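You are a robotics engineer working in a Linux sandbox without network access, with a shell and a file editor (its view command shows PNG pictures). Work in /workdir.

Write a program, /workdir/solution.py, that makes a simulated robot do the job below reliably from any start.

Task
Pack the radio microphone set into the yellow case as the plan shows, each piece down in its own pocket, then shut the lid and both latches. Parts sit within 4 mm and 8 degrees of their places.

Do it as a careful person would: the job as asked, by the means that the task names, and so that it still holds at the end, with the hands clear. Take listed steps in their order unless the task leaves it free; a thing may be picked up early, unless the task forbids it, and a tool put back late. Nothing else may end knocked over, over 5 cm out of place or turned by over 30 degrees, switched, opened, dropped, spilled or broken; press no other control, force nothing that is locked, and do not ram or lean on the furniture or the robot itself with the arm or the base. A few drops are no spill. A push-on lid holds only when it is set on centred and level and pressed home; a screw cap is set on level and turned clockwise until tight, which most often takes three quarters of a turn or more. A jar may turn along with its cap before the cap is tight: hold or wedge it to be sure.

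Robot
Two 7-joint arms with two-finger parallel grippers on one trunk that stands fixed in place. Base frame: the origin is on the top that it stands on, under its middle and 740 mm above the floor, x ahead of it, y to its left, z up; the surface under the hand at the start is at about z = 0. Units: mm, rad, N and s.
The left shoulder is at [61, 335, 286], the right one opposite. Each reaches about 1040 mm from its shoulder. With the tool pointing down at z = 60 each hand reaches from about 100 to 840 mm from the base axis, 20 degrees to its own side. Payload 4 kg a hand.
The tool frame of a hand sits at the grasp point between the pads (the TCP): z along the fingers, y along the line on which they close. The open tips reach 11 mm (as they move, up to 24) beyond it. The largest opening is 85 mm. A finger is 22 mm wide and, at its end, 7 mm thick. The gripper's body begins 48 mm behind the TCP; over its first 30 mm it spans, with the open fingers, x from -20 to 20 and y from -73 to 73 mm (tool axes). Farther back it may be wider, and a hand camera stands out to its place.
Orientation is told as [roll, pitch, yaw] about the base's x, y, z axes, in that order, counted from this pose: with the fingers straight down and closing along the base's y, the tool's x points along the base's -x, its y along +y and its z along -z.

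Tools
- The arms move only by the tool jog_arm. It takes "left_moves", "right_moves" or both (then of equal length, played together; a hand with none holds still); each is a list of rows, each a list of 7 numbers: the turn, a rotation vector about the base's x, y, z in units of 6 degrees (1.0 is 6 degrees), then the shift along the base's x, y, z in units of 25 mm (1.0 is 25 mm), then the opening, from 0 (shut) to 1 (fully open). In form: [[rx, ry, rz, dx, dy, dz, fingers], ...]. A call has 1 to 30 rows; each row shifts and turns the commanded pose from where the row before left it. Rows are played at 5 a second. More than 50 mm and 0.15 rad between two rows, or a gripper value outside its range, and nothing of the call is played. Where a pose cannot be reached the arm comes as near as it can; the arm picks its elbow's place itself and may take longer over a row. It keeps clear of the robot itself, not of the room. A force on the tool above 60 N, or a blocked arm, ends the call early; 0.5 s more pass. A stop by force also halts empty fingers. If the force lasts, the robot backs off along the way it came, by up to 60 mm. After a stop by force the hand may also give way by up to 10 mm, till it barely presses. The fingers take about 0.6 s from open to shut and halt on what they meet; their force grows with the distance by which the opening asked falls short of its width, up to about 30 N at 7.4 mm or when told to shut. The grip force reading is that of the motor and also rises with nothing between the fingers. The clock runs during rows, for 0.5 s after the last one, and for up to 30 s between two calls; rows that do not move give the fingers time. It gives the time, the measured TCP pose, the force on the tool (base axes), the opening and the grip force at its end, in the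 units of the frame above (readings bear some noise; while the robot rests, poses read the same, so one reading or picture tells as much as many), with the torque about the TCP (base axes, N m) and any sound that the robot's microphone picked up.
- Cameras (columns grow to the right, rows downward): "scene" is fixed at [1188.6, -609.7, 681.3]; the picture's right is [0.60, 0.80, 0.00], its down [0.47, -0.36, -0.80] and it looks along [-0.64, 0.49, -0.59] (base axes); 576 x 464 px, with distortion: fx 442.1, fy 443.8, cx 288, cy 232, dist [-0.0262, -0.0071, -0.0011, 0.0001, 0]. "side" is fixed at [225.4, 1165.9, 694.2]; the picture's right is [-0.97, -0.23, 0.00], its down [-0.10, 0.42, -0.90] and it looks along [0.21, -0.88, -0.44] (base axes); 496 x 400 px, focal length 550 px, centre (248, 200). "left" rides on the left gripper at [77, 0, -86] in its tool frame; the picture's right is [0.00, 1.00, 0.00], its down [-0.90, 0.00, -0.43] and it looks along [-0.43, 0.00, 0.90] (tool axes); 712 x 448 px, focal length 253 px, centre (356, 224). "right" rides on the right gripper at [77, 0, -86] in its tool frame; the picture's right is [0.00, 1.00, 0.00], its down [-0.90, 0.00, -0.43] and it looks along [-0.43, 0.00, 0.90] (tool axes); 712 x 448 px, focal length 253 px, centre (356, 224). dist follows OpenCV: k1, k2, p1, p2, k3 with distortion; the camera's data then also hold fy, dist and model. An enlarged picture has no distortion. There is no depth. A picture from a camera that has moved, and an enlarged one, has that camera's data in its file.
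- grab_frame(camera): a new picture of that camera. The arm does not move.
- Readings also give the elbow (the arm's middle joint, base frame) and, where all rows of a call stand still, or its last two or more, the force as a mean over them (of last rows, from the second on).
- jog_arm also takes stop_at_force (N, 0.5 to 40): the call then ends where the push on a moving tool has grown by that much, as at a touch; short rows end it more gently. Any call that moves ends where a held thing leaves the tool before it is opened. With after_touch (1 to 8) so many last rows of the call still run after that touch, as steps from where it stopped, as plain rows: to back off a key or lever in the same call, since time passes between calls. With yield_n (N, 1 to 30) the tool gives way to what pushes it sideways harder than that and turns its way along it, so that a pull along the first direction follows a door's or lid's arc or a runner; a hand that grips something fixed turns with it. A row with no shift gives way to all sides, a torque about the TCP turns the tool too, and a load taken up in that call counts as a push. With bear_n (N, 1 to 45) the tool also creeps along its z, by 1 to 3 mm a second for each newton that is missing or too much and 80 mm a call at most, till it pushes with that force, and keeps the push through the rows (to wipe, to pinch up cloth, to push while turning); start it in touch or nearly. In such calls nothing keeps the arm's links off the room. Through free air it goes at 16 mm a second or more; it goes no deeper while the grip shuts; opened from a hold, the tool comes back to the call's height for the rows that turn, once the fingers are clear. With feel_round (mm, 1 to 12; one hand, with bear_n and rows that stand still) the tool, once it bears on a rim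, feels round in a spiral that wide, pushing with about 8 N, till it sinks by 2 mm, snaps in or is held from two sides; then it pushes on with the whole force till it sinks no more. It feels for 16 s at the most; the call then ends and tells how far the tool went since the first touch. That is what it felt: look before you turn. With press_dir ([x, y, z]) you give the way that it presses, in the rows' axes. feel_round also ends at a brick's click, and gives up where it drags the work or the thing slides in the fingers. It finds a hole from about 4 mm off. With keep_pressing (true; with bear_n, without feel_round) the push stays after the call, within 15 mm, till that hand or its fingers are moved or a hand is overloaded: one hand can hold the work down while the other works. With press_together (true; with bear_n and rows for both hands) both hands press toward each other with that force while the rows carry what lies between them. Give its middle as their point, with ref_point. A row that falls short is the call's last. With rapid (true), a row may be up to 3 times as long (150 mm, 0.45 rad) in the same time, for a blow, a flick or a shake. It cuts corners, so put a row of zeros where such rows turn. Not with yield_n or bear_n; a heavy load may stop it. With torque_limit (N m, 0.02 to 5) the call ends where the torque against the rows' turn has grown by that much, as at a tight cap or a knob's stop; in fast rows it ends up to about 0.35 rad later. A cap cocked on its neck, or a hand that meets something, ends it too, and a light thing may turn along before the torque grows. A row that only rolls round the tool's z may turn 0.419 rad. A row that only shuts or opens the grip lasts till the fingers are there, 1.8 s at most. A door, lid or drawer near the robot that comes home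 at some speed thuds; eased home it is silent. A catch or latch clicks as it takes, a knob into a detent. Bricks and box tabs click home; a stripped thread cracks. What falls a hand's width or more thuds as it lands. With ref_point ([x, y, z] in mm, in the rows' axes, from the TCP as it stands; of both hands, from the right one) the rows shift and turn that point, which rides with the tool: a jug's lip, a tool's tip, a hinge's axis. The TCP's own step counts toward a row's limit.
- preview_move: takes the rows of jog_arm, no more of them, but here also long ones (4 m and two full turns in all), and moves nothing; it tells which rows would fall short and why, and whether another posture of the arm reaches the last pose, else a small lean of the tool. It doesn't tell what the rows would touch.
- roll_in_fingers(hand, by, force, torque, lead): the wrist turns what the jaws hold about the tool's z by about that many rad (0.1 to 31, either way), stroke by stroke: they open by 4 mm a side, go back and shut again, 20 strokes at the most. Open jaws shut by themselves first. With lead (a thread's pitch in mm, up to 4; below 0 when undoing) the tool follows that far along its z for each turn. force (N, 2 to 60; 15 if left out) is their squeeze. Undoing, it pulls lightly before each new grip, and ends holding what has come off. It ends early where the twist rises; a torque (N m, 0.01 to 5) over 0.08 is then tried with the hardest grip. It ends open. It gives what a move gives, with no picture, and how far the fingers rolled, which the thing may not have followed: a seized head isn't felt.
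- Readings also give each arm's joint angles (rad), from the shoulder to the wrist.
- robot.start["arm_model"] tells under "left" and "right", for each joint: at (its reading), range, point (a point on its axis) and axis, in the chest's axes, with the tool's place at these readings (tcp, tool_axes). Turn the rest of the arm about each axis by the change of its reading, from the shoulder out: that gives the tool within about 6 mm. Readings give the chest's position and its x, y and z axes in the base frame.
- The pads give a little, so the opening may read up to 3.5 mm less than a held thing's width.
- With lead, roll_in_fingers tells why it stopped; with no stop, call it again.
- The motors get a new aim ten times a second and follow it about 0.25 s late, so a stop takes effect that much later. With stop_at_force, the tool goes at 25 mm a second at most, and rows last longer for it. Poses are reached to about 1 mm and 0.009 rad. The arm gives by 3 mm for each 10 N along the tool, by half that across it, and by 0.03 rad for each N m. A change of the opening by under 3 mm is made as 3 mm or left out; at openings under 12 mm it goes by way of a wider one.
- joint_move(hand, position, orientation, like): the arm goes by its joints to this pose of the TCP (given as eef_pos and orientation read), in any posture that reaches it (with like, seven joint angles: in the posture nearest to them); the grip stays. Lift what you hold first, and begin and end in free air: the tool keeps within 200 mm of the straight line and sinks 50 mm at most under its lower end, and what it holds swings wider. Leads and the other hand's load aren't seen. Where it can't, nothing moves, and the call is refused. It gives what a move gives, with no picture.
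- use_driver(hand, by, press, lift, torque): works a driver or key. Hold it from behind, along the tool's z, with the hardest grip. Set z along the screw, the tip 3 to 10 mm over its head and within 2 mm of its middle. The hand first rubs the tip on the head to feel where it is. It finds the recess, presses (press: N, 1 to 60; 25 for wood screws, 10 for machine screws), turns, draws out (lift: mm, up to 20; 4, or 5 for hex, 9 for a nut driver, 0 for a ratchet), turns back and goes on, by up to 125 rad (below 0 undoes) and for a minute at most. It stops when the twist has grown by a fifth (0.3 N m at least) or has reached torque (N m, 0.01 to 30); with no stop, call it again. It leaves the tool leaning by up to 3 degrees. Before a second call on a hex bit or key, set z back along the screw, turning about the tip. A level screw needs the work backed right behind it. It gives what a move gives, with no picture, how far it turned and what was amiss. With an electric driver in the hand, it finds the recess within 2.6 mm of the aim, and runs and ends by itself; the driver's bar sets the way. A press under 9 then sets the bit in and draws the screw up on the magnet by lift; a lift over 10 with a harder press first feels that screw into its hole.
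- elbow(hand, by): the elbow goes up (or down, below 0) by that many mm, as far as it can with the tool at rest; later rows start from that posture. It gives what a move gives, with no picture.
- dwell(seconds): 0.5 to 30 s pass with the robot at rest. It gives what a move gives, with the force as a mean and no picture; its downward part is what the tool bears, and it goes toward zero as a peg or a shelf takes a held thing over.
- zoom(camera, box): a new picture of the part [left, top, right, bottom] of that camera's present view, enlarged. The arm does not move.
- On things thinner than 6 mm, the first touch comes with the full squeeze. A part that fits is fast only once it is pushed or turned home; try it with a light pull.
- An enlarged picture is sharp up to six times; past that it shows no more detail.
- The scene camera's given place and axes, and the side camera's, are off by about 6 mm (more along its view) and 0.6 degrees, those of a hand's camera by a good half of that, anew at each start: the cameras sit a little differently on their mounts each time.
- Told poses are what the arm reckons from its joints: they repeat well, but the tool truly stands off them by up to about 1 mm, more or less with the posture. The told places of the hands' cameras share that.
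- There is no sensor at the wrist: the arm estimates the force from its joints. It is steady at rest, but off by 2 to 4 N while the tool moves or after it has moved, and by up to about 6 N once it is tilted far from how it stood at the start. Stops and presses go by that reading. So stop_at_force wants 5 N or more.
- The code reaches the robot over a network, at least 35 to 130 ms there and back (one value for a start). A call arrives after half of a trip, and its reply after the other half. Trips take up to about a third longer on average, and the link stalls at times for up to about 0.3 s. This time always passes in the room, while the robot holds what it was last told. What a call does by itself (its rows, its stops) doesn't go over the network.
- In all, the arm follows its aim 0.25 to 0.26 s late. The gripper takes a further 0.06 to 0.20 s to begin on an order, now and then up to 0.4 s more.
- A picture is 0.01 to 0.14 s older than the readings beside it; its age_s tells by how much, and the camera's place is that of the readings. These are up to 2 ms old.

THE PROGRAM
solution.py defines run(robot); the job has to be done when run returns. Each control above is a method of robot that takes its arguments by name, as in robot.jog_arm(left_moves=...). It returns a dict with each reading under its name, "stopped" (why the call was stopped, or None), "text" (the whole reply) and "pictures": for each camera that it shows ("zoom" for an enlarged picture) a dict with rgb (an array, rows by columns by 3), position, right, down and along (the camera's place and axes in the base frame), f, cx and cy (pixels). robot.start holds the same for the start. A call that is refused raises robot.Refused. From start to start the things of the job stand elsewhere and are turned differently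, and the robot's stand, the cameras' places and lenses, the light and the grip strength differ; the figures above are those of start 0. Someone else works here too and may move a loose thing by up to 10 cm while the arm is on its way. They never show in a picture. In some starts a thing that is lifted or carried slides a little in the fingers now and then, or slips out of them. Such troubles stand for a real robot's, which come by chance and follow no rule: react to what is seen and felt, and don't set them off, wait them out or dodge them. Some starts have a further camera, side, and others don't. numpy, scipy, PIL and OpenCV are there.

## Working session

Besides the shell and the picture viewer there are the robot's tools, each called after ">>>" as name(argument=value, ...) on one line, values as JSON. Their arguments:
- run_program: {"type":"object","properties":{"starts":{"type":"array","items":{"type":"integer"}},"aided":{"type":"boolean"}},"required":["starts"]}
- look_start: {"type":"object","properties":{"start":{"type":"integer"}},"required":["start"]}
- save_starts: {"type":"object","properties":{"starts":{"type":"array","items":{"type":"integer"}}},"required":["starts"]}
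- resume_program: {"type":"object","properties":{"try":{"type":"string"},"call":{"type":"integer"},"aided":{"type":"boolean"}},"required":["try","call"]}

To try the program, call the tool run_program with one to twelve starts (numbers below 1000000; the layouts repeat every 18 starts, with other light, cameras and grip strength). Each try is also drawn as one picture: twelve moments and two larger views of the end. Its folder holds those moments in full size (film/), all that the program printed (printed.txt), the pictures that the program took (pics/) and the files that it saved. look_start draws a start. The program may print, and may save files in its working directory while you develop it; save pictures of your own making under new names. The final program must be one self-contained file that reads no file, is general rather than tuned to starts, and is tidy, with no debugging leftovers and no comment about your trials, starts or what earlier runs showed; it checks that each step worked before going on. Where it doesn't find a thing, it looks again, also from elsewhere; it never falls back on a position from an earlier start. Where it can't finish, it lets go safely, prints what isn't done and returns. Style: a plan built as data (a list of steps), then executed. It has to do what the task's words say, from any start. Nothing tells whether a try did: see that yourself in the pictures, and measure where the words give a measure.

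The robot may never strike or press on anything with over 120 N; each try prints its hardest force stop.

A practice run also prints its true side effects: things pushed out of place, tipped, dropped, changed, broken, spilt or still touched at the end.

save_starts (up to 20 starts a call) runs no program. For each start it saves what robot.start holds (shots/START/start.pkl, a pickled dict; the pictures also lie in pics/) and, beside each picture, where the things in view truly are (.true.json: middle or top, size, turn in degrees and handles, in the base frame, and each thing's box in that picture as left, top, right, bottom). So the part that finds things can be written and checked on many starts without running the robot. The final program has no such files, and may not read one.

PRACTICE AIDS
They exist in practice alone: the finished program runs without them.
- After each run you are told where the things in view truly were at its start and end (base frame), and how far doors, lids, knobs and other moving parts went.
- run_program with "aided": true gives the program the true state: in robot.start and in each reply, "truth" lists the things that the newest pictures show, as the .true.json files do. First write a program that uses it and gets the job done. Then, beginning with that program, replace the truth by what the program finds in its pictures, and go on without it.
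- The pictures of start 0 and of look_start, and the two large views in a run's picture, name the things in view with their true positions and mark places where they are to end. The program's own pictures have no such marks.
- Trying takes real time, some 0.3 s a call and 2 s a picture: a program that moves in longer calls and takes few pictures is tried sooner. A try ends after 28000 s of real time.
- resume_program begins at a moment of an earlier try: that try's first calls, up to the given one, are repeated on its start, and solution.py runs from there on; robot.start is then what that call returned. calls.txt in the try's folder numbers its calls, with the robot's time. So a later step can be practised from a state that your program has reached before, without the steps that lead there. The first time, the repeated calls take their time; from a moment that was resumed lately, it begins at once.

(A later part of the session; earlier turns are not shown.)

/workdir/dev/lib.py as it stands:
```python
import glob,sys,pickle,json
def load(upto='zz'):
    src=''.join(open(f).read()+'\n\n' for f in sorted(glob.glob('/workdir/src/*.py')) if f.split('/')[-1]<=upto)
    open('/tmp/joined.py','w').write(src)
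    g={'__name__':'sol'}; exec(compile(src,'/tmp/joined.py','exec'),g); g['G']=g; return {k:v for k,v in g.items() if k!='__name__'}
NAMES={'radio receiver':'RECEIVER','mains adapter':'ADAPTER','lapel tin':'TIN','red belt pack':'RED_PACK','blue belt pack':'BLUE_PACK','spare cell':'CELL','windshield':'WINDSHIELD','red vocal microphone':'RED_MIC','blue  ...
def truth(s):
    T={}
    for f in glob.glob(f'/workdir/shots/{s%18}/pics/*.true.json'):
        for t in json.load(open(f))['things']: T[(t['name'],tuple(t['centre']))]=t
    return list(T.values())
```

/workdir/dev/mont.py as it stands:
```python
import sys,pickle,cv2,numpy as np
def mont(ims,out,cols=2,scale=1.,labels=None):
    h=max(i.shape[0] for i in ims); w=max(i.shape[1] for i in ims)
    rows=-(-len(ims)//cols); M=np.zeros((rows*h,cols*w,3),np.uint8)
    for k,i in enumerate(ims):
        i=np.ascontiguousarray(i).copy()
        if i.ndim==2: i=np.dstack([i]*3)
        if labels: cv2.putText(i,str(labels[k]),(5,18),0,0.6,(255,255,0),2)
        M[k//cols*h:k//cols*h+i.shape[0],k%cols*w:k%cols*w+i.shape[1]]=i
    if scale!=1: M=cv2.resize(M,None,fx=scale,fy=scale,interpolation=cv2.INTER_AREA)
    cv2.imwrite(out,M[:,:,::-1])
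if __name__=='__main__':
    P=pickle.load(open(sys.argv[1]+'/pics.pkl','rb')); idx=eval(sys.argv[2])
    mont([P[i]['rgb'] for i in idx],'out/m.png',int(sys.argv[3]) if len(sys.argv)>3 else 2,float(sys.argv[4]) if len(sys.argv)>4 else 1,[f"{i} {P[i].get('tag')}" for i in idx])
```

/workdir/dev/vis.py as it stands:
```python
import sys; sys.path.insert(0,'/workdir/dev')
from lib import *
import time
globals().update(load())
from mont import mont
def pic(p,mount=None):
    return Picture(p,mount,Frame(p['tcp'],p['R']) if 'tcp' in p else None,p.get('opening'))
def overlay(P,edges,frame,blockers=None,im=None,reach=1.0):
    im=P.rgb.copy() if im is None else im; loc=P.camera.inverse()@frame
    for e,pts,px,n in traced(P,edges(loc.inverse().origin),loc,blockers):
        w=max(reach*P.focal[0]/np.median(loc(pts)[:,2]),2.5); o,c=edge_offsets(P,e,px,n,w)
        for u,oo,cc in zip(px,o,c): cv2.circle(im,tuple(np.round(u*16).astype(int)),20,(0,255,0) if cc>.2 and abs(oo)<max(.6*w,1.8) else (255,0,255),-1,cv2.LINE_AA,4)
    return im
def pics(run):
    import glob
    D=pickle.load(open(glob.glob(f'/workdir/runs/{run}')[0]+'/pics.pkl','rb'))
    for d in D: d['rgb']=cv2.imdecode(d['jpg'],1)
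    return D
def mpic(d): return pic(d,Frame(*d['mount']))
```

>>> run_program(starts=[1,2], aided=true)

```text
start 1: the program ran to its end; ended at 734 s after 427 calls; force stops 0; side effects: mic case lid is still touched; picture: runs/017_start1/film.png
truly, at the start (base frame, mm): yellow case middle [459.0, -144.0, 31.0], turned 132.0 degrees; radio receiver middle [541.0, -444.0, 32.0], turned -43.0 degrees; mains adapter middle [240.0, 15.0, 28.0], turned -59.0 degrees; lapel tin middle [175.0, 194.0, 26.0], turned 147.0 degrees; red belt pack middle [302.0, 86.0, 33.0], turned 1.0 degrees; blue belt pack middle [629.0, -288.0, 33.0], turned -89.0 degrees; spare cell middle [700.0, -467.0, 29.0], turned 150.0 degrees; spare cell middle [200.0, 117.0, 29.0], turned -102.0 degrees; windshield middle [730.0, -377.0, 30.0], turned -80.0 degrees; windshield middle [72.0, 93.0, 30.0], turned 131.0 degrees; red vocal microphone middle [808.0, -257.0, 19.0], turned -40.0 degrees; blue vocal microphone middle [353.0, 205.0, 19.0], turned 136.0 degrees; yellow case lid middle [324.0, -267.0, 183.0], turned to 100.0 degrees (shut 0.0, open 100.0); packing plan middle [433.0, -571.0, 133.0], turned 137.0 degrees; yellow case right latch middle [516.0, 44.0, 23.0], turned to 70.0 degrees (shut 0.0, open 70.0); yellow case left latch middle [651.0, -104.0, 23.0], turned to 70.0 degrees (shut 0.0, open 70.0)
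truly, at the end (base frame, mm): yellow case middle [459.0, -144.0, 31.0], turned 132.0 degrees; radio receiver middle [454.0, -251.0, 58.0], turned 132.0 degrees; mains adapter middle [371.0, -160.0, 54.0], turned 132.0 degrees; lapel tin middle [321.0, -107.0, 52.0], turned 133.0 degrees; red belt pack middle [518.0, -241.0, 59.0], turned 132.0 degrees; blue belt pack middle [465.0, -185.0, 59.0], turned 133.0 degrees; spare cell middle [414.0, -128.0, 55.0], turned 132.0 degrees; spare cell middle [369.0, -79.0, 55.0], turned 133.0 degrees; windshield middle [600.0, -176.0, 56.0], turned 45.0 degrees; windshield middle [402.0, -37.0, 56.0], turned -88.0 degrees; red vocal microphone middle [508.0, -154.0, 54.0], turned -48.0 degrees; blue vocal microphone middle [493.0, -58.0, 54.0], turned 133.0 degrees; yellow case lid middle [462.0, -141.0, 98.0], turned to -0.0 degrees (shut 0.0, open 100.0); yellow case left latch middle [640.0, -115.0, 53.0], turned to 18.2 degrees (shut 0.0, open 70.0); yellow case right latch middle [505.0, 33.0, 53.0], turned to 19.4 degrees (shut 0.0, open 70.0); packing plan middle [433.0, -571.0, 133.0], turned 137.0 degrees
truly, parts that move: yellow case lid turns from 0 (shut) to 100 (open) degrees: 100 at the start, -0 to 100 on the way, -0 at the end; yellow case right latch turns from 0 (shut) to 70 (open) degrees: 70 at the start, 19.3 to 70 on the way, 19.4 at the end; yellow case left latch turns from 0 (shut) to 70 (open) degrees: 70 at the start, 18.1 to 70 on the way, 18.2 at the end
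press the left latch home: no hand gets there
press the left latch home: no hand gets there
press the left latch home: no hand gets there
Not done: press the left latch home, press the right latch home, take the hands clear

start 2: the program ran to its end; ended at 755 s after 451 calls; force stops 0; side effects: none; picture: runs/017_start2/film.png
truly, at the start (base frame, mm): yellow case middle [426.0, -107.0, 31.0], turned 134.0 degrees; radio receiver middle [579.0, -425.0, 32.0], turned 70.0 degrees; mains adapter middle [246.0, 64.0, 28.0], turned -48.0 degrees; lapel tin middle [-3.0, 176.0, 26.0], turned 136.0 degrees; red belt pack middle [93.0, 108.0, 33.0], turned 156.0 degrees; blue belt pack middle [643.0, -301.0, 33.0], turned 134.0 degrees; spare cell middle [515.0, -378.0, 29.0], turned 59.0 degrees; spare cell middle [316.0, 128.0, 29.0], turned -124.0 degrees; windshield middle [656.0, -221.0, 30.0], turned 107.0 degrees; windshield middle [150.0, 212.0, 30.0], turned 81.0 degrees; red vocal microphone middle [742.0, -204.0, 19.0], turned -47.0 degrees; blue vocal microphone middle [314.0, 251.0, 19.0], turned 132.0 degrees; yellow case lid middle [295.0, -235.0, 183.0], turned to 100.0 degrees (shut 0.0, open 100.0); yellow case right latch middle [477.0, 82.0, 23.0], turned to 70.0 degrees (shut 0.0, open 70.0); packing plan middle [423.0, -542.0, 133.0], turned 135.0 degrees; yellow case left latch middle [617.0, -61.0, 23.0], turned to 70.0 degrees (shut 0.0, open 70.0)
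truly, at the end (base frame, mm): yellow case middle [426.0, -107.0, 31.0], turned 134.0 degrees; radio receiver middle [424.0, -213.0, 58.0], turned 134.0 degrees; mains adapter middle [339.0, -127.0, 54.0], turned 134.0 degrees; lapel tin middle [286.0, -74.0, 52.0], turned 135.0 degrees; red belt pack middle [488.0, -203.0, 59.0], turned 135.0 degrees; blue belt pack middle [435.0, -146.0, 59.0], turned 134.0 degrees; spare cell middle [382.0, -93.0, 55.0], turned 135.0 degrees; spare cell middle [335.0, -46.0, 55.0], turned 135.0 degrees; windshield middle [567.0, -133.0, 56.0], turned -116.0 degrees; windshield middle [364.0, -3.0, 56.0], turned -145.0 degrees; red vocal microphone middle [476.0, -116.0, 54.0], turned -46.0 degrees; blue vocal microphone middle [457.0, -20.0, 54.0], turned 134.0 degrees; packing plan middle [423.0, -542.0, 133.0], turned 135.0 degrees
truly, parts that move: yellow case lid turns from 0 (shut) to 100 (open) degrees: 100 at the start, -0 to 100 on the way, -0 at the end; yellow case right latch turns from 0 (shut) to 70 (open) degrees: 70 at the start, 0 to 70 on the way, 0 at the end; yellow case left latch turns from 0 (shut) to 70 (open) degrees: 70 at the start, 0 to 70 on the way, 0 at the end
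The set is packed, and the lid and both latches are shut.
```

```bash
cd /workdir; cat > dev/brief.sh <<'E'
#!/bin/bash
# brief.sh RUN : the notable lines of a log
for d in /workdir/runs/$1*; do echo "== $d"; grep -E "SETBACK|STOP|HEARD|REFUSED|False|NONE|END|calibrate |swing|latch|withdraw|shut|hunt|DROP|stage|flip" $d/log.txt | cut -c1-${2:-170}; done
E
chmod +x dev/brief.sh; dev/brief.sh 017
```

```text
== /workdir/runs/017_start1
[15 32s] hunt_case  
[38 87s] calibrate support 0.84 3704 
[146 278s]   STOP jog_arm stopped in row 1 (right hand): the held thing left the tool; the commanded pose is now the measured one
[388 654s]   HEARD thud
[391 658s] swing_lid  
[394 665s] see_shut_case case [ 457.5 -145. ] 132.40 err [-1.5 -1. ] 0.4 
[405 687s] raise_latch  
[419 716s] raise_latch  
[427 734s] press_latch SETBACK no hand gets there
[427 734s] press_latch SETBACK no hand gets there
[427 734s] press_latch SETBACK no hand gets there
[427 734s] END cpu 34 pics 76
== /workdir/runs/017_start2
[15 31s] hunt_case  
[40 93s] calibrate support 0.84 3559 
[138 268s]   STOP jog_arm stopped in row 1 (right hand): the held thing left the tool; the commanded pose is now the measured one
[165 312s]   STOP jog_arm stopped in row 1 (right hand): the held thing left the tool; the commanded pose is now the measured one
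[380 624s] swing_lid  
[384 633s] see_shut_case case [ 425.8 -107.6] 134.46 err [-0.2 -0.6] 0.5 
[398 666s] raise_latch  
[409 684s] raise_latch  
[430 721s]   HEARD click
[432 724s] press_latch  
[442 737s]   HEARD click
[444 740s] press_latch  
[447 747s]   STOP jog_arm stopped in row 4 (right hand): the held thing left the tool; the commanded pose is now the measured one
[451 755s] withdraw  
[451 755s] END cpu 30 pics 69
```

View /workdir/runs/017_start2/film.png

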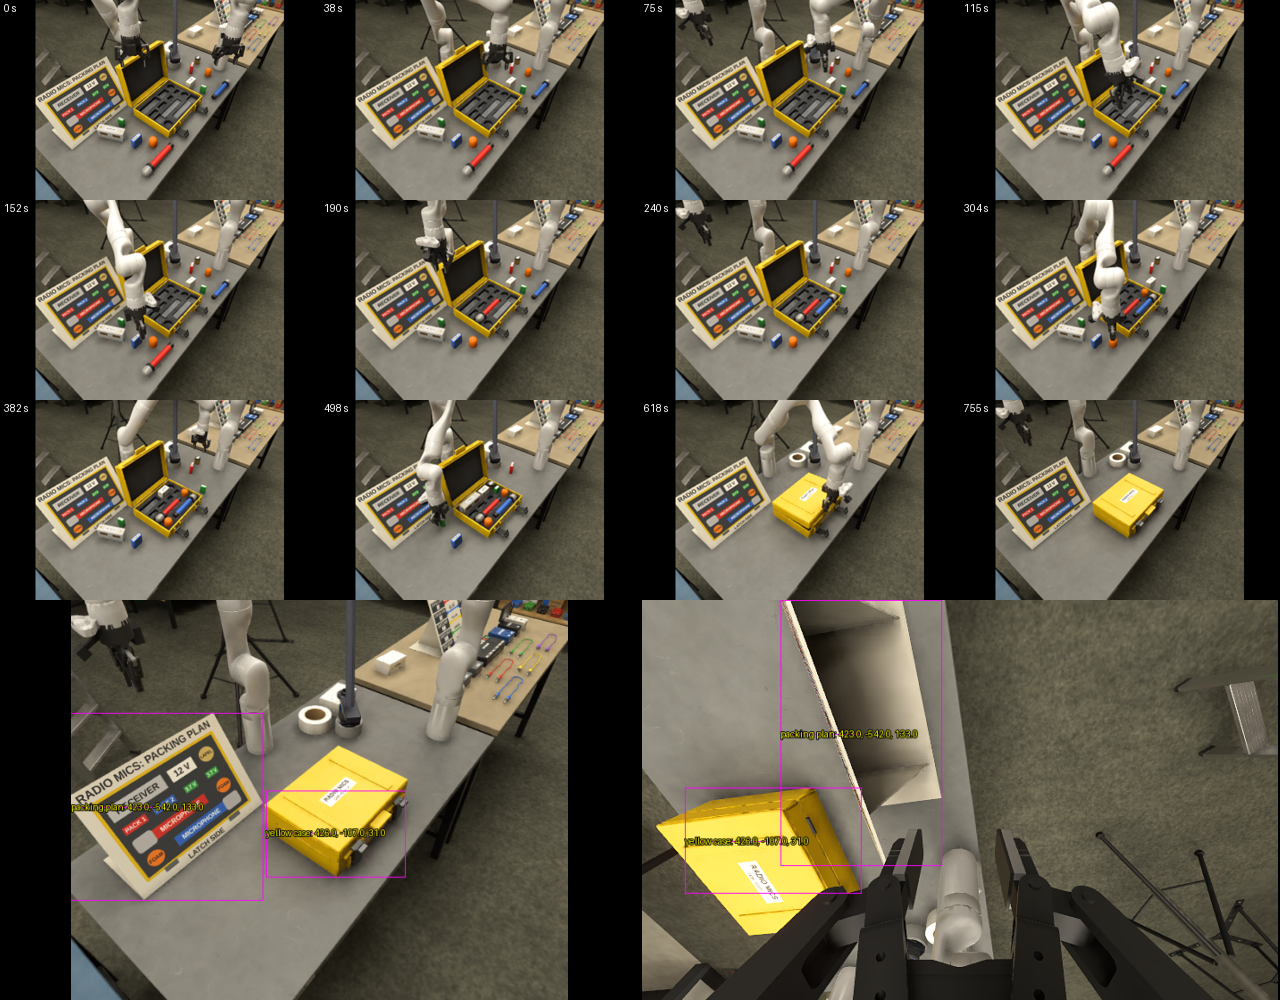

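```bash
cd /workdir && for s in 1 2; do grep -E "microphone|30 ->|0 -> 2[89]|0 -> 30" runs/017_start$s/log.txt | grep -E "see_held|sits|fingers" | cut -c1-170; grep -E "sits" runs/017_start$s/log.txt | tail -9 | cut -c1-150; done; tail -22 runs/017_start1/log.txt | cut -c1-150; grep -E "^(38[4-9]|39[01]) " runs/017_start1/moves.txt | cut -c1-180;  tail -22 runs/017_start2/moves.txt | cut -c1-170
```

```text
[87 181s] fingers   0 -> 28.9 
[92 189s] see_held   #31 red microphone 0.78 shown 0.54 moved [-0.1 -1.   1.2] [ 0.1  0.2 -0.1] err [-0.1 -1.2 -1.3] -0.2 tilt 15 
[97 193s] see_held   #32 red microphone 0.80 shown 0.54 moved [0.2 0.2 0.4] [-0.  -0.   0.1] err [-0.4 -1.2 -1. ] 0.2 tilt 15 
[105 202s] sits   #33 True red microphone 0.77 shown 0.86 [-0.2  0.1 -0.7] seat-err [-0.3 -1.1 -0.5] 0.4 tilt 15 
[116 228s] fingers   0 -> 28.9 
[121 235s] see_held   #35 blue microphone 0.88 shown 0.58 moved [0.7 0.1 1.7] [ 0.  -0.3  0. ] err [-1.   0.3 -1.5] 0.1 tilt 14 
[126 240s] see_held   #36 blue microphone 0.87 shown 0.57 moved [-0.1  0.  -0.1] [ 0.  0. -0.] err [-1.   1.  -1.4] -0.4 tilt 15 
[134 248s] sits   #37 True blue microphone 0.78 shown 0.99 [ 0.1  0.3 -0.4] seat-err [-0.6  0.9 -0.5] -0.6 tilt 15 
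[381 637s] sits   #74 True red microphone 0.88 shown 1.00 [-0.4 -0.4  0.8] seat-err [-1.1 -1.  -0.5] 0.4 tilt 15 
[381 637s] sits   #74 True blue microphone 0.83 shown 0.91 [0.6 0.6 0.1] seat-err [-1.7  0.1 -0.5] -0.6 tilt 15 
[401 681s] fingers   30 -> 35.6 
[415 709s] fingers   30 -> 35.6 
[381 637s] sits   #74 True spare cell 0.73 shown 0.77 [-0.  -0.4 -0.7] seat-err [-1.7 -0.8  0. ] 0.4 tilt 0 
[381 637s] sits   #74 True receiver 0.87 shown 0.63 [-0.1 -0.4 -0.7] seat-err [-2.5 -0.8  0. ] 0.4 tilt 0 
[381 637s] sits   #74 True mains adapter 0.88 shown 0.67 [ 0.9 -1.1  0.3] seat-err [-1.3 -2.3  0. ] 0.4 tilt 0 
[381 637s] sits   #74 True red belt pack 0.74 shown 0.74 [ 0.5 -0.6 -1.9] seat-err [-1.7 -1.7  0. ] 0.4 tilt 0 
[381 637s] sits   #74 True blue microphone 0.83 shown 0.91 [0.6 0.6 0.1] seat-err [-1.7  0.1 -0.5] -0.6 tilt 15 
[381 637s] sits   #74 True spare cell 0.72 shown 0.70 [ 0.6  0.1 -1.8] seat-err [-1.4 -0.9  0. ] -0.6 tilt 0 
[381 637s] sits   #74 True windshield 0.81 shown 0.61 [ 0.4  0.4 -1.1] seat-err [-2.5 -0.4  0. ] -139.6 tilt 0 
[381 637s] sits   #74 True lapel tin 0.85 shown 0.73 [ 0.   0.4 -0.2] seat-err [-1.4 -0.5  0. ] -0.6 tilt 0 
[381 637s] sits   #74 True windshield 0.72 shown 0.59 [-0.4  0.9 -0.5] seat-err [-1.2 -0.5  0. ] 87.4 tilt 0 
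[77 163s] fingers   0 -> 28.8 
[82 170s] see_held   #24 red microphone 0.78 shown 0.58 moved [-0.3  0.5  1.1] [-0.1 -0.2 -0. ] err [ 1.1 -1.2 -1.6] 0.5 tilt 15 
[87 175s] see_held   #25 red microphone 0.81 shown 0.58 moved [ 0.3 -0.1 -0.2] [ 0. -0.  0.] err [ 1.5 -1.1 -0.7] 0.5 tilt 15 
[95 183s] sits   #26 True red microphone 0.77 shown 0.99 [ 0.5  0.3 -0.3] seat-err [ 0.7 -0.5 -0.5] 0.5 tilt 15 
[107 212s] fingers   0 -> 28.8 
[112 219s] see_held   #28 blue microphone 0.81 shown 0.60 moved [0.6 0.6 1.4] [-0.1 -0.5  0. ] err [ 0.1 -0.9 -1.1] 0.6 tilt 15 
[117 223s] see_held   #29 blue microphone 0.79 shown 0.60 moved [-0.2 -0.4  0.1] [ 0.  -0.1 -0.1] err [-0.2 -0.5 -1.1] 0.6 tilt 15 
[125 232s] sits   #30 True blue microphone 0.77 shown 0.99 [ 0.   0.3 -0.5] seat-err [ 0.1  0.2 -0.5] 0.6 tilt 15 
[369 596s] sits   #67 True red microphone 0.86 shown 0.99 [ 0.4 -0.2 -0.4] seat-err [ 1.   0.5 -0.5] 0.4 tilt 15 
[369 596s] sits   #67 True blue microphone 0.88 shown 0.95 [0.5 1.5 0.2] seat-err [ 1.   1.  -0.5] 0.4 tilt 15 
[394 659s] fingers   30 -> 35.7 
[405 677s] fingers   30 -> 35.7 
[369 596s] sits   #67 True spare cell 0.83 shown 0.70 [-0.4  0.7 -1.8] seat-err [ 0.1  0.7 -0. ] -0.6 tilt 0 
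[369 596s] sits   #67 True spare cell 0.87 shown 0.71 [-0.6 -1.1 -1.8] seat-err [-0.5  0.4 -0. ] -0.6 tilt 0 
[369 596s] sits   #67 True windshield 0.79 shown 0.61 [ 0.8  0.1 -0.7] seat-err [ 2.6  0.3 -0. ] -109.6 tilt 0 
[369 596s] sits   #67 True mains adapter 0.90 shown 0.82 [ 1.  -0.3 -0.6] seat-err [ 1.1 -0.6 -0. ] 0.4 tilt 0 
[369 596s] sits   #67 True receiver 0.77 shown 0.89 [ 0.6 -0.3  0.5] seat-err [ 1.1 -1.2 -0. ] 0.4 tilt 0 
[369 596s] sits   #67 True red belt pack 0.91 shown 0.72 [ 0.2  0.2 -1.4] seat-err [ 1.5  0.2 -0. ] -0.6 tilt 0 
[369 596s] sits   #67 True blue microphone 0.88 shown 0.95 [0.5 1.5 0.2] seat-err [ 1.   1.  -0.5] 0.4 tilt 15 
[369 596s] sits   #67 True windshield 0.78 shown 0.61 [-0.   0.8 -1.3] seat-err [ 1.5  1.3 -0. ] -80.6 tilt 0 
[369 596s] sits   #67 True lapel tin 0.79 shown 0.73 [ 1.   0.3 -1.9] seat-err [ 2.2 -0.6 -0. ] -0.6 tilt 0 
[381 637s] check_pockets  
[385 645s] feel   short 0.7 [ 0.1 -0.6 -0.3] F [0.2 0.2 1. ] 
[386 646s] fingers   64 -> 69.9 
[388 654s]   HEARD thud
[388 654s] feel   short 9.8 [-4.1 -3.4  8.2] F [-2.6 -1.5  4.5] 
[391 658s] swing_lid  
[393 665s] visit right [475. -60. 339.] [ 11. 338.] share 0.82 
[394 665s] see_shut_case case [ 457.5 -145. ] 132.40 err [-1.5 -1. ] 0.4 
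[400 679s] feel   short 0.9 [ 0.3  0.3 -0.8] F [ 0.5 -0.3  1. ] 
[401 681s] fingers   30 -> 35.6 
[405 687s] raise_latch  
[414 707s] feel   short 0.5 [ 0.2  0.4 -0.2] F [ 0.  -1.   0.7] 
[415 709s] fingers   30 -> 35.6 
[419 716s] raise_latch  
[426 732s] feel   short 7.8 [-0.8  1.   7.7] F [-0.8  0.9  1.7] 
[427 734s] hold_lid  
[427 734s] press_latch SETBACK no hand gets there
[427 734s] hold_lid  
[427 734s] press_latch SETBACK no hand gets there
[427 734s] hold_lid  
[427 734s] press_latch SETBACK no hand gets there
[427 734s] END cpu 34 pics 76
384 644.1 jog_arm right 10 pos [ 311.3 -279.   329.5] err [-1.7  1.3 -1.2] open 84.8 F [0.2, 0.0, 1.2] {'stop_at_force': 8.0} None ['feel']
386 646.4 jog_arm right 1 pos [ 311.1 -278.2  329.8] err [-1.9  2.1 -0.9] open 69.9 F [-2.8, 3.4, 0.7] {} None ['fingers']
387 652.5 jog_arm right 28 pos [557.4 -53.2 122.2] err [-4.5 -0.4 -4.6] open 69.9 F [-6.0, -2.8, -1.2] {} None ['swing_lid']
388 654.4 jog_arm right 7 pos [559.5 -50.9 103.2] err [-6.  -1.3  7.5] open 69.9 F [-2.6, -1.5, 4.5] {'stop_at_force': 8.0} stopped in row 7 (right hand): the force on the tool cha
389 656.0 jog_arm right 1 pos [559.5 -50.9 103. ] err [ 0.   0.  -0.2] open 85.2 F [0.1, 0.0, 1.6] {} None ['fingers']
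390 657.2 jog_arm right 3 pos [559.7 -50.7 153.3] err [0.2 0.2 0.1] open 85.2 F [-0.1, -0.5, -0.1] {} None ['swing_lid']
423 713.9 jog_arm left 2 pos [621.4 -56.7  87.7] err [ 0.1 -1.2 -0.6] open 0.0 F [1.6, -0.2, -0.1] {} None ['press_latch']
424 714.9 jog_arm left 2 pos [620.5 -57.2  88.2] err [ 1.4  0.4 -0.1] open 0.0 F [2.4, 2.4, -0.2] {} None ['press_latch']
425 715.9 jog_arm left 2 pos [620.1 -57.4  88.4] err [3.1 2.3 0.1] open 0.0 F [5.7, 4.0, -0.2] {} None ['press_latch']
426 716.9 jog_arm left 2 pos [620.1 -57.8  88.5] err [5.2 4.  0.2] open 0.0 F [8.6, 4.8, -0.1] {} None ['press_latch']
427 717.9 jog_arm left 2 pos [619.9 -58.   88.7] err [7.2 5.9 0.4] open 0.0 F [11.8, 5.9, -0.2] {} None ['press_latch']
428 718.9 jog_arm left 2 pos [619.7 -58.1  88.8] err [9.1 7.9 0.5] open 0.0 F [12.3, 9.4, -0.3] {} None ['press_latch']
429 720.0 jog_arm left 2 pos [619.3 -58.2  89. ] err [10.9  9.9  0.7] open 0.0 F [15.0, 10.5, -0.2] {} None ['press_latch']
430 721.0 jog_arm left 2 pos [617.7 -59.8  90. ] err [11.4 10.4  1.7] open 0.0 F [15.7, 11.2, -0.8] {} None ['press_latch']
431 723.2 jog_arm left 8 pos [635.8 -42.7 160.2] err [-0.5 -2.  -0.1] open 0.0 F [-0.3, -1.2, -1.4] {} None ['press_latch']
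433 726.5 jog_arm left 7 pos [495.2 101.4 159.4] err [-0.7 -1.3 -0.9] open 0.0 F [0.2, -2.0, -1.0] {} None ['press_latch']
435 729.2 jog_arm left 5 pos [495.8 100.5  87.9] err [-0.6 -2.1 -0.8] open 0.0 F [-0.2, -0.9, -0.3] {} None ['press_latch']
437 731.6 jog_arm left 4 pos [482.5  88.7  87.6] err [-0.7 -1.8 -0.4] open 0.0 F [1.6, 0.3, -1.1] {} None ['press_latch']
438 732.6 jog_arm left 2 pos [480.7  86.3  88.2] err [-0.3 -2.1  0.2] open 0.0 F [1.2, 0.0, -1.2] {} None ['press_latch']
439 733.6 jog_arm left 2 pos [480.3  85.9  87.9] err [ 1.4 -0.4 -0.1] open 0.0 F [4.6, 2.2, -1.2] {} None ['press_latch']
440 734.6 jog_arm left 2 pos [480.   85.6  88.1] err [3.3 1.4 0.1] open 0.0 F [6.5, 4.8, -1.1] {} None ['press_latch']
441 735.6 jog_arm left 2 pos [479.7  85.4  88.3] err [5.1 3.3 0.3] open 0.0 F [9.2, 7.1, -0.9] {} None ['press_latch']
442 736.6 jog_arm left 2 pos [478.3  84.   89.3] err [5.8 4.  1.3] open 0.0 F [10.7, 7.9, 0.2] {} None ['press_latch']
443 738.6 jog_arm left 7 pos [495.2 101.  160.1] err [-0.8 -2.1  0.1] open 0.0 F [0.3, -0.1, -1.9] {} None ['press_latch']
445 744.5 jog_arm left 20 pos [260.2 600.1 386.1] err [-0.8 -2.1  0.1] open 0.0 F [-0.1, -1.9, -1.8] {} None ['withdraw']
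447 746.7 jog_arm right 5 pos [ 389.9 -142.6  154.5] err [  0.2   0.2 -37.6] open 42.9 F [-0.3, 0.2, -1.9] {} stopped in row 4 (right hand): the held thing left the tool;
448 747.9 jog_arm right 3 pos [ 390.2 -142.7  191. ] err [ 0.  -0.5  0. ] open 43.2 F [1.6, 1.0, -1.8] {} None ['withdraw']
450 753.8 jog_arm right 21 pos [ 260.5 -600.3  385.8] err [ 0.1 -0.7 -0.2] open 43.2 F [1.8, 1.1, -1.4] {} None ['withdraw']
```

```bash
cd /workdir && ls shots/0 shots/0/pics start0 start0/pics; python - <<'E'
import json,glob
for f in glob.glob('shots/0/pics/*scene*.true.json'):
    d=json.load(open(f))
    for t in (d if isinstance(d,list) else d.get('things',d)):
        if any(k in str(t) for k in('red vocal','windshield','case','tin')): print(t)
E
```

```text
shots/0:
pics
start.pkl

shots/0/pics:
000_left.json
000_left.png
000_left.true.json
000_right.json
000_right.png
000_right.true.json
000_scene.json
000_scene.png
000_scene.true.json
000_side.json
000_side.png
000_side.true.json

start0:
pics

start0/pics:
000_left.json
000_left.png
000_right.json
000_right.png
000_scene.json
000_scene.png
000_side.json
000_side.png
{'name': 'yellow case', 'centre': [400.0, -103.0, 31.0], 'size': [330.0, 250.0, 62.0], 'yaw': 127.0, 'tilt': 0, 'foot_top_z': [0.0, 62.0], 'box': [183, 174, 320, 280]}
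{'name': 'lapel tin', 'centre': [161.0, -148.0, 26.0], 'size': [42.0, 42.0, 52.0], 'yaw': 93.0, 'tilt': 0, 'foot_top_z': [0.0, 52.0]}
{'name': 'windshield', 'centre': [531.0, -335.0, 30.0], 'size': [42.0, 42.0, 60.0], 'yaw': -28.0, 'tilt': 0, 'foot_top_z': [0.0, 60.0], 'box': [192, 273, 213, 304]}
{'name': 'windshield', 'centre': [234.0, 108.0, 30.0], 'size': [42.0, 42.0, 60.0], 'yaw': 117.0, 'tilt': 0, 'foot_top_z': [0.0, 60.0], 'box': [277, 162, 291, 182]}
{'name': 'red vocal microphone', 'centre': [748.0, -190.0, 19.0], 'size': [202.0, 48.0, 42.0], 'yaw': -42.0, 'tilt': 2, 'foot_top_z': [-6.0, 43.0], 'box': [307, 283, 333, 366]}
{'name': 'yellow case lid', 'centre': [254.0, -213.0, 183.0], 'handles': [[242.0, -221.0, 323.0]], 'moves': 'turns', 'axis': [0.6, -0.8, 0.0], 'pivot': [300.0, -178.0, 62.0], 'now': 100.0, 'shut_open': [0.0, 100.0], 'box': [127, 86, 234, 240]}
{'name': 'yellow case right latch', 'centre': [476.0, 78.0, 23.0], 'handles': [[494.0, 92.0, 21.0]], 'moves': 'turns', 'axis': [-0.6, 0.8, 0.0], 'pivot': [444.0, 54.0, 22.0], 'now': 70.0, 'shut_open': [0.0, 70.0], 'box': [315, 203, 341, 220]}
{'name': 'yellow case left latch', 'centre': [595.0, -82.0, 23.0], 'handles': [[614.0, -69.0, 21.0]], 'moves': 'turns', 'axis': [-0.6, 0.8, 0.0], 'pivot': [564.0, -106.0, 22.0], 'now': 70.0, 'shut_open': [0.0, 70.0], 'box': [296, 249, 326, 268]}
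```

```bash
cd /workdir/dev && python - <<'E'
from vis import *
D=pics('017_start2')
ims=[]
for i in (4,5,7,8):
    d=D[i]; print(i,d['tag'],d['tcp'].round(),d['f'])
for i in (4,7,26,30):
    d=D[i]; P=mpic(d); im=P.rgb.copy(); im=np.clip((im/255.)**.55*255,0,255).astype(np.uint8); ims.append(im)
mont(ims,'/workdir/out/m.png',2,1.0)
E
```

```text
4 calibrate_cameras [ 457. -119.  172.] 252.8
5 calibrate_cameras [ 412. -109.  179.] 252.8
7 calibrate_cameras [ 442. -118.  172.] 252.8
8 calibrate_cameras [ 356. -104.  152.] 252.8
```

View /workdir/out/m.png

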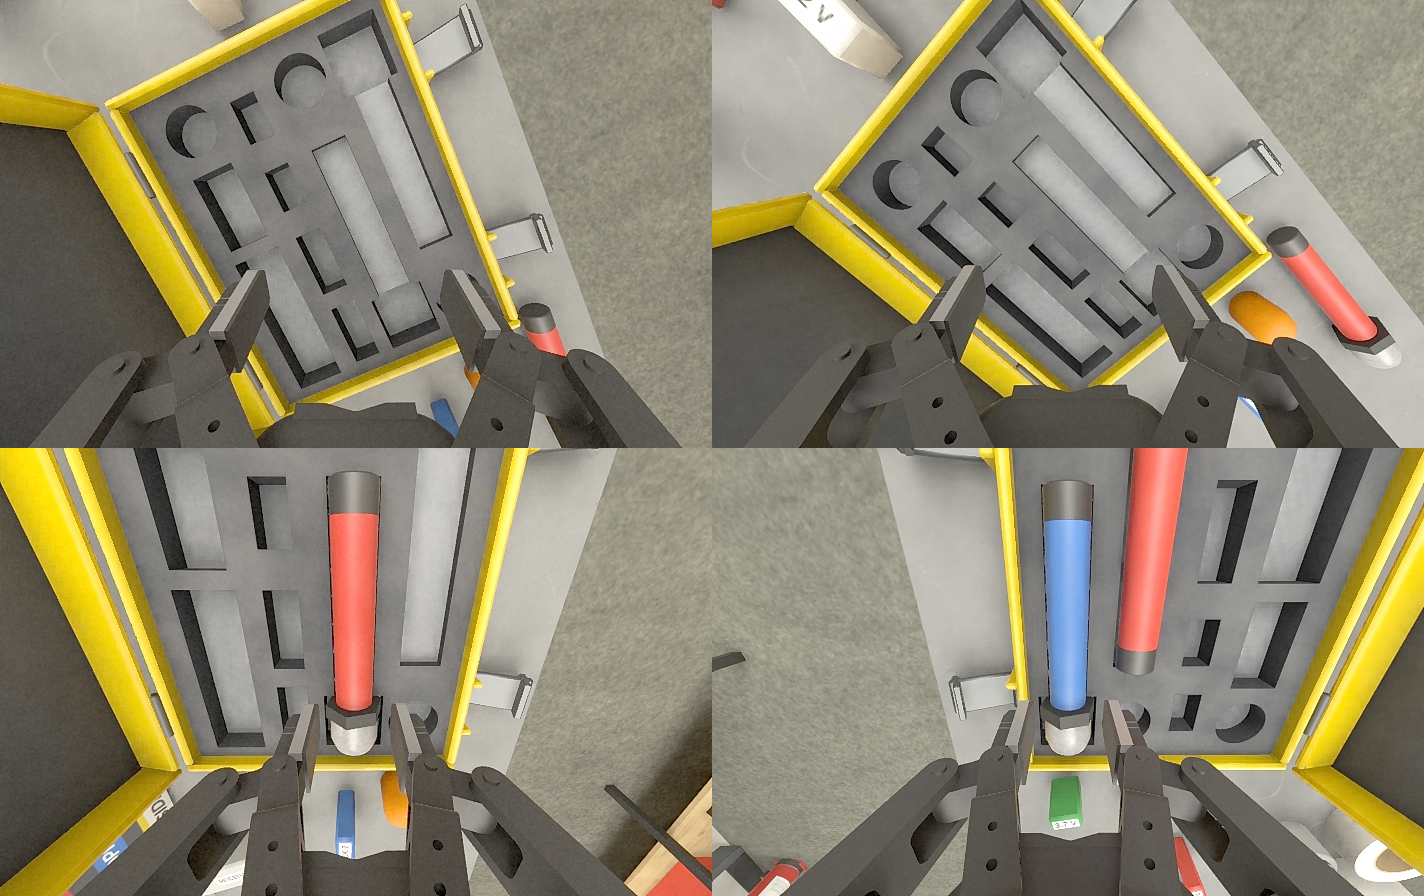

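```bash
cd /workdir && cat dev/t2.py; cat dev/lib.py
```

```text
import sys; sys.path.insert(0,'/workdir/dev')
from lib import *
import time
globals().update(load())
class H: pass
def scene_of(T):
    sc=Scene()
    for t in T:
        x,y,_=t['centre']; yaw=np.radians(t.get('yaw',0))
        if t['name']=='yellow case': sc.case=Case(Frame.flat(x,y,yaw))
        if t['name']=='packing plan': sc.board=Frame.flat(x,y,yaw)
    for t in T:
        x,y,_=t['centre']; yaw=np.radians(t.get('yaw',0))
        if t['name'] in NAMES:
            k=globals()[NAMES[t['name']]]; sc.pieces.append(Piece(k,on_table(k,x,y,sc.case.frame.yaw if k is WINDSHIELD else yaw)))
    sc.board=sc.board or Frame.flat(440,-570,2.35)
    return sc
def park(h):
    s=np.sign(h.arm.shoulder[1]); p=np.r_[h.arm.shoulder+(200,270*s,100),0,0,0]; p[5]=h.arm.bearing(p)+np.pi; return p
if __name__=='__main__':
  for s in eval(sys.argv[1]):
    d=pickle.load(open(f'/workdir/shots/{s}/start.pkl','rb')); sc=scene_of(truth(s)); hands=[]
    for n in('left','right'):
        h=H(); h.side=n; h.arm=Arm(n,d); h.aim=park(h); h.joints=h.arm.posture(h.aim); h.parked=h.arm.solids(h.joints,85); hands.append(h)
    out=[]; T0=time.time()
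    for pk in POCKETS:
        t0=time.time(); r=None; n=[]
        for awk in(False,True):
            opts=[]
            for p in sc.pieces:
                if p.kind is pk.kinds[0] and not p.pocket:
                    for h,o in(hands,hands[::-1]):
                        so=sc.solids(p)+o.parked; opts+=[(c,t,p,so) for c,t in transfers(h,so,p,seats(sc.case.frame,pk),awk)]
            opts.sort(key=lambda o:o[0]); n.append(len(opts))
            for i,(c,t,p,so) in enumerate(opts[:25]):
                r=rehearse(t,so)
                if r: break
            if r: break
        else:
            print(s,POCKETS.index(pk),pk.name,'FAIL',n,round(time.time()-t0,1),[(p.frame.origin.round(),sc.case.frame.local(p.frame.origin).round(),np.degrees(p.frame.yaw).round()) for p in sc.pieces if p.kind is pk.kinds[0] and not p.pocket]); continue
        take=(p.frame@t.grasp.frame).tool_pose(); flip=abs(wrap(t.target.frame.yaw-sc.case.frame.yaw-pk.yaw))>0.1 and p.kind.text
        out.append(f"{p.kind.name[-4:]}:{t.hand.side[0]}{np.degrees(take[4]):.0f}{'F' if flip else ''}{'T' if t.grasp.twist else ''}{'W' if t.grasp.width>p.kind.size[1] else ''} c{c:.0f}"+(f" #{i}" if i else '')+(f' {time.time()-t0:.0f}s' if time.time()-t0>2 else ''))
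        p.pocket=pk; p.seat=sc.case.frame.inverse()@t.target.frame
    print(s,' | '.join(out),round(time.time()-T0))
import glob,sys,pickle,json
def load(upto='zz'):
    src=''.join(open(f).read()+'\n\n' for f in sorted(glob.glob('/workdir/src/*.py')) if f.split('/')[-1]<=upto)
    open('/tmp/joined.py','w').write(src)
    g={'__name__':'sol'}; exec(compile(src,'/tmp/joined.py','exec'),g); g['G']=g; return {k:v for k,v in g.items() if k!='__name__'}
NAMES={'radio receiver':'RECEIVER','mains adapter':'ADAPTER','lapel tin':'TIN','red belt pack':'RED_PACK','blue belt pack':'BLUE_PACK','spare cell':'CELL','windshield':'WINDSHIELD','red vocal microphone':'RED_MIC','blue vocal microphone':'BLUE_MIC'}
def truth(s):
    T={}
    for f in glob.glob(f'/workdir/shots/{s%18}/pics/*.true.json'):
        for t in json.load(open(f))['things']: T[(t['name'],tuple(t['centre']))]=t
    return list(T.values())
```

```bash
cd /workdir/dev && (python t2.py "range(0,9)" > /tmp/a.txt & python t2.py "range(9,18)" > /tmp/b.txt; wait); cat /tmp/a.txt /tmp/b.txt | cut -c1-260
```

```text
0 5 tin pocket FAIL [1, 1] 2.8 [(array([ 161., -148.,   26.]), array([108., 218.,  26.]), np.float64(93.0))]
0 hone:r-2 c13 | hone:l-2 c11 | ield:l0 c8 3s | ield:r0 c9 | pter:r-12 c9 #1 | iver:r0 c10 | cell:l0 c9 | cell:r-35 c18 | pack:l12 c11 | pack:r0 c10 11
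1 hone:r-14 c13 | hone:l-2 c11 | ield:r0 c11 2s | ield:r0 c10 | pter:l0 c8 |  tin:r0 c10 | iver:r0 c9 | cell:l-12 c10 #1 | cell:r0 c12 | pack:r0 c11 | pack:r0 c10 8
2 hone:r-2 c13 | hone:l-2 c11 | ield:r0 c10 2s | ield:r0 c9 | pter:l0 c8 |  tin:r0 c11 #1 | iver:r0 c9 | cell:l0 c9 | cell:r0 c10 | pack:r0 c13 #1 | pack:r0 c10 9
3 4 adapter pocket FAIL [0, 0] 0.6 [(array([ 136., -113.,   28.]), array([174., 194.,  28.]), np.float64(99.0))]
3 hone:r-2 c16 | hone:l-2 c11 | ield:r0 c9 2s | ield:r0 c10 |  tin:l0 c9 | iver:r12 c12 | cell:r0 c11 | cell:r0 c12 #1 | pack:l12 c11 | pack:r0 c10 9
4 hone:r-25 c15 | hone:l-2 c11 | ield:r0 c9 3s | ield:r0 c9 | pter:r12 c11 |  tin:r0 c9 #2 | iver:r0 c10 | cell:r0 c10 #1 | cell:r0 c11 | pack:l0 c10 | pack:r0 c13 9
5 hone:r-14 c14 | hone:l-2 c11 | ield:r0 c10 3s | ield:r0 c12 #2 | pter:r0 c8 |  tin:r12 c9 | iver:r0 c9 | cell:l0 c10 | cell:r0 c10 | pack:r0 c11 | pack:r12 c14 10
6 hone:r-2 c12 | hone:l-14 c11 | ield:l0 c7 3s | ield:r0 c11 | pter:l12 c10 |  tin:r0 c9 | iver:r0 c9 | cell:l12 c10 | cell:r0 c13 | pack:l0 c14 #1 | pack:r0 c11 9
7 9 outer belt pack pocket FAIL [0, 2] 1.6 [(array([  92., -229.,   33.]), array([126., 309.,  33.]), np.float64(-6.0))]
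7 hone:r-2 c13 | hone:l-14 c11 | ield:l12 c9 3s | ield:r0 c9 | pter:r-24 c11 |  tin:l0 c8 2s | iver:r24 c14 | cell:r0W c13 | cell:l-12T c16 2s | pack:r0 c10 13
8 10 inner belt pack pocket FAIL [0, 0] 0.9 [(array([ 320., -365.,   33.]), array([-130.,  261.,   33.]), np.float64(60.0))]
8 hone:r-14 c14 | hone:l-14 c11 | ield:r0 c11 3s | ield:r0 c10 | pter:r0 c9 |  tin:l0 c8 | iver:r0 c9 | cell:r0 c9 #1 | cell:r0 c12 | pack:r-12 c14 10
9 hone:r-2 c13 | hone:l-2 c11 | ield:l0 c8 3s | ield:r0 c9 | pter:r24 c11 |  tin:l12 c9 | iver:r-12 c9 | cell:l12 c10 | cell:r0 c11 | pack:r-12 c14 | pack:r0 c10 10
10 hone:r-2 c13 | hone:l-14 c11 | ield:l0 c8 3s | ield:r0 c10 | pter:r0 c11 |  tin:l0 c9 | iver:r0 c9 | cell:l0 c10 | cell:r0 c10 | pack:r0 c12 #1 | pack:r-24 c14 10
11 hone:r-14 c13 | hone:l-2 c11 | ield:l-12 c11 | ield:r12 c12 | pter:l0 c9 |  tin:r0 c10 | iver:r0 c9 | cell:r0 c12 | cell:r0 c12 | pack:l-12 c13 | pack:r0 c11 7
12 hone:r-14 c13 | hone:l-2 c11 | ield:l0 c8 3s | ield:r0 c8 | pter:r24 c12 |  tin:r0 c10 | iver:r0 c9 | cell:l0 c10 | cell:r-12W c15 | pack:r0 c11 | pack:r0 c11 9
13 hone:r-14 c13 | hone:l-2 c11 | ield:r0 c10 #2 3s | ield:r0 c10 | pter:r-12FW c24 |  tin:l0 c8 | iver:r0 c9 | cell:r-12W c11 | cell:r0 c10 | pack:r0 c11 | pack:r12 c13 10
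14 hone:r-14 c13 | hone:l-2 c11 | ield:l12 c9 | ield:r12 c12 | pter:l0 c8 |  tin:r0 c10 | iver:r-45 c25 | cell:r0 c12 | cell:l-24F c23 #1 | pack:l-12 c11 #1 | pack:r0 c10 8
15 hone:r-2 c12 | hone:l-14 c11 | ield:l0 c9 3s | ield:r0 c10 | pter:l0 c8 |  tin:r0 c10 | iver:r0 c8 | cell:r0 c10 | cell:r12 c12 | pack:l0 c11 | pack:r0 c12 10
16 hone:r-14 c14 | hone:l-14 c12 | ield:l0 c9 3s | ield:l-12 c13 #2 2s | pter:r-12 c10 #1 |  tin:r-12 c12 | iver:r0 c8 | cell:l0 c10 | cell:r0 c11 | pack:r0 c12 | pack:r0 c12 11
17 hone:r-25 c16 | hone:l-2 c11 | ield:l0 c8 3s | ield:r-24 c12 | pter:l0 c9 |  tin:r0 c10 | iver:r0 c10 | cell:r0 c12 | cell:r0 c11 | pack:l12 c11 | pack:r-12 c13 10
```

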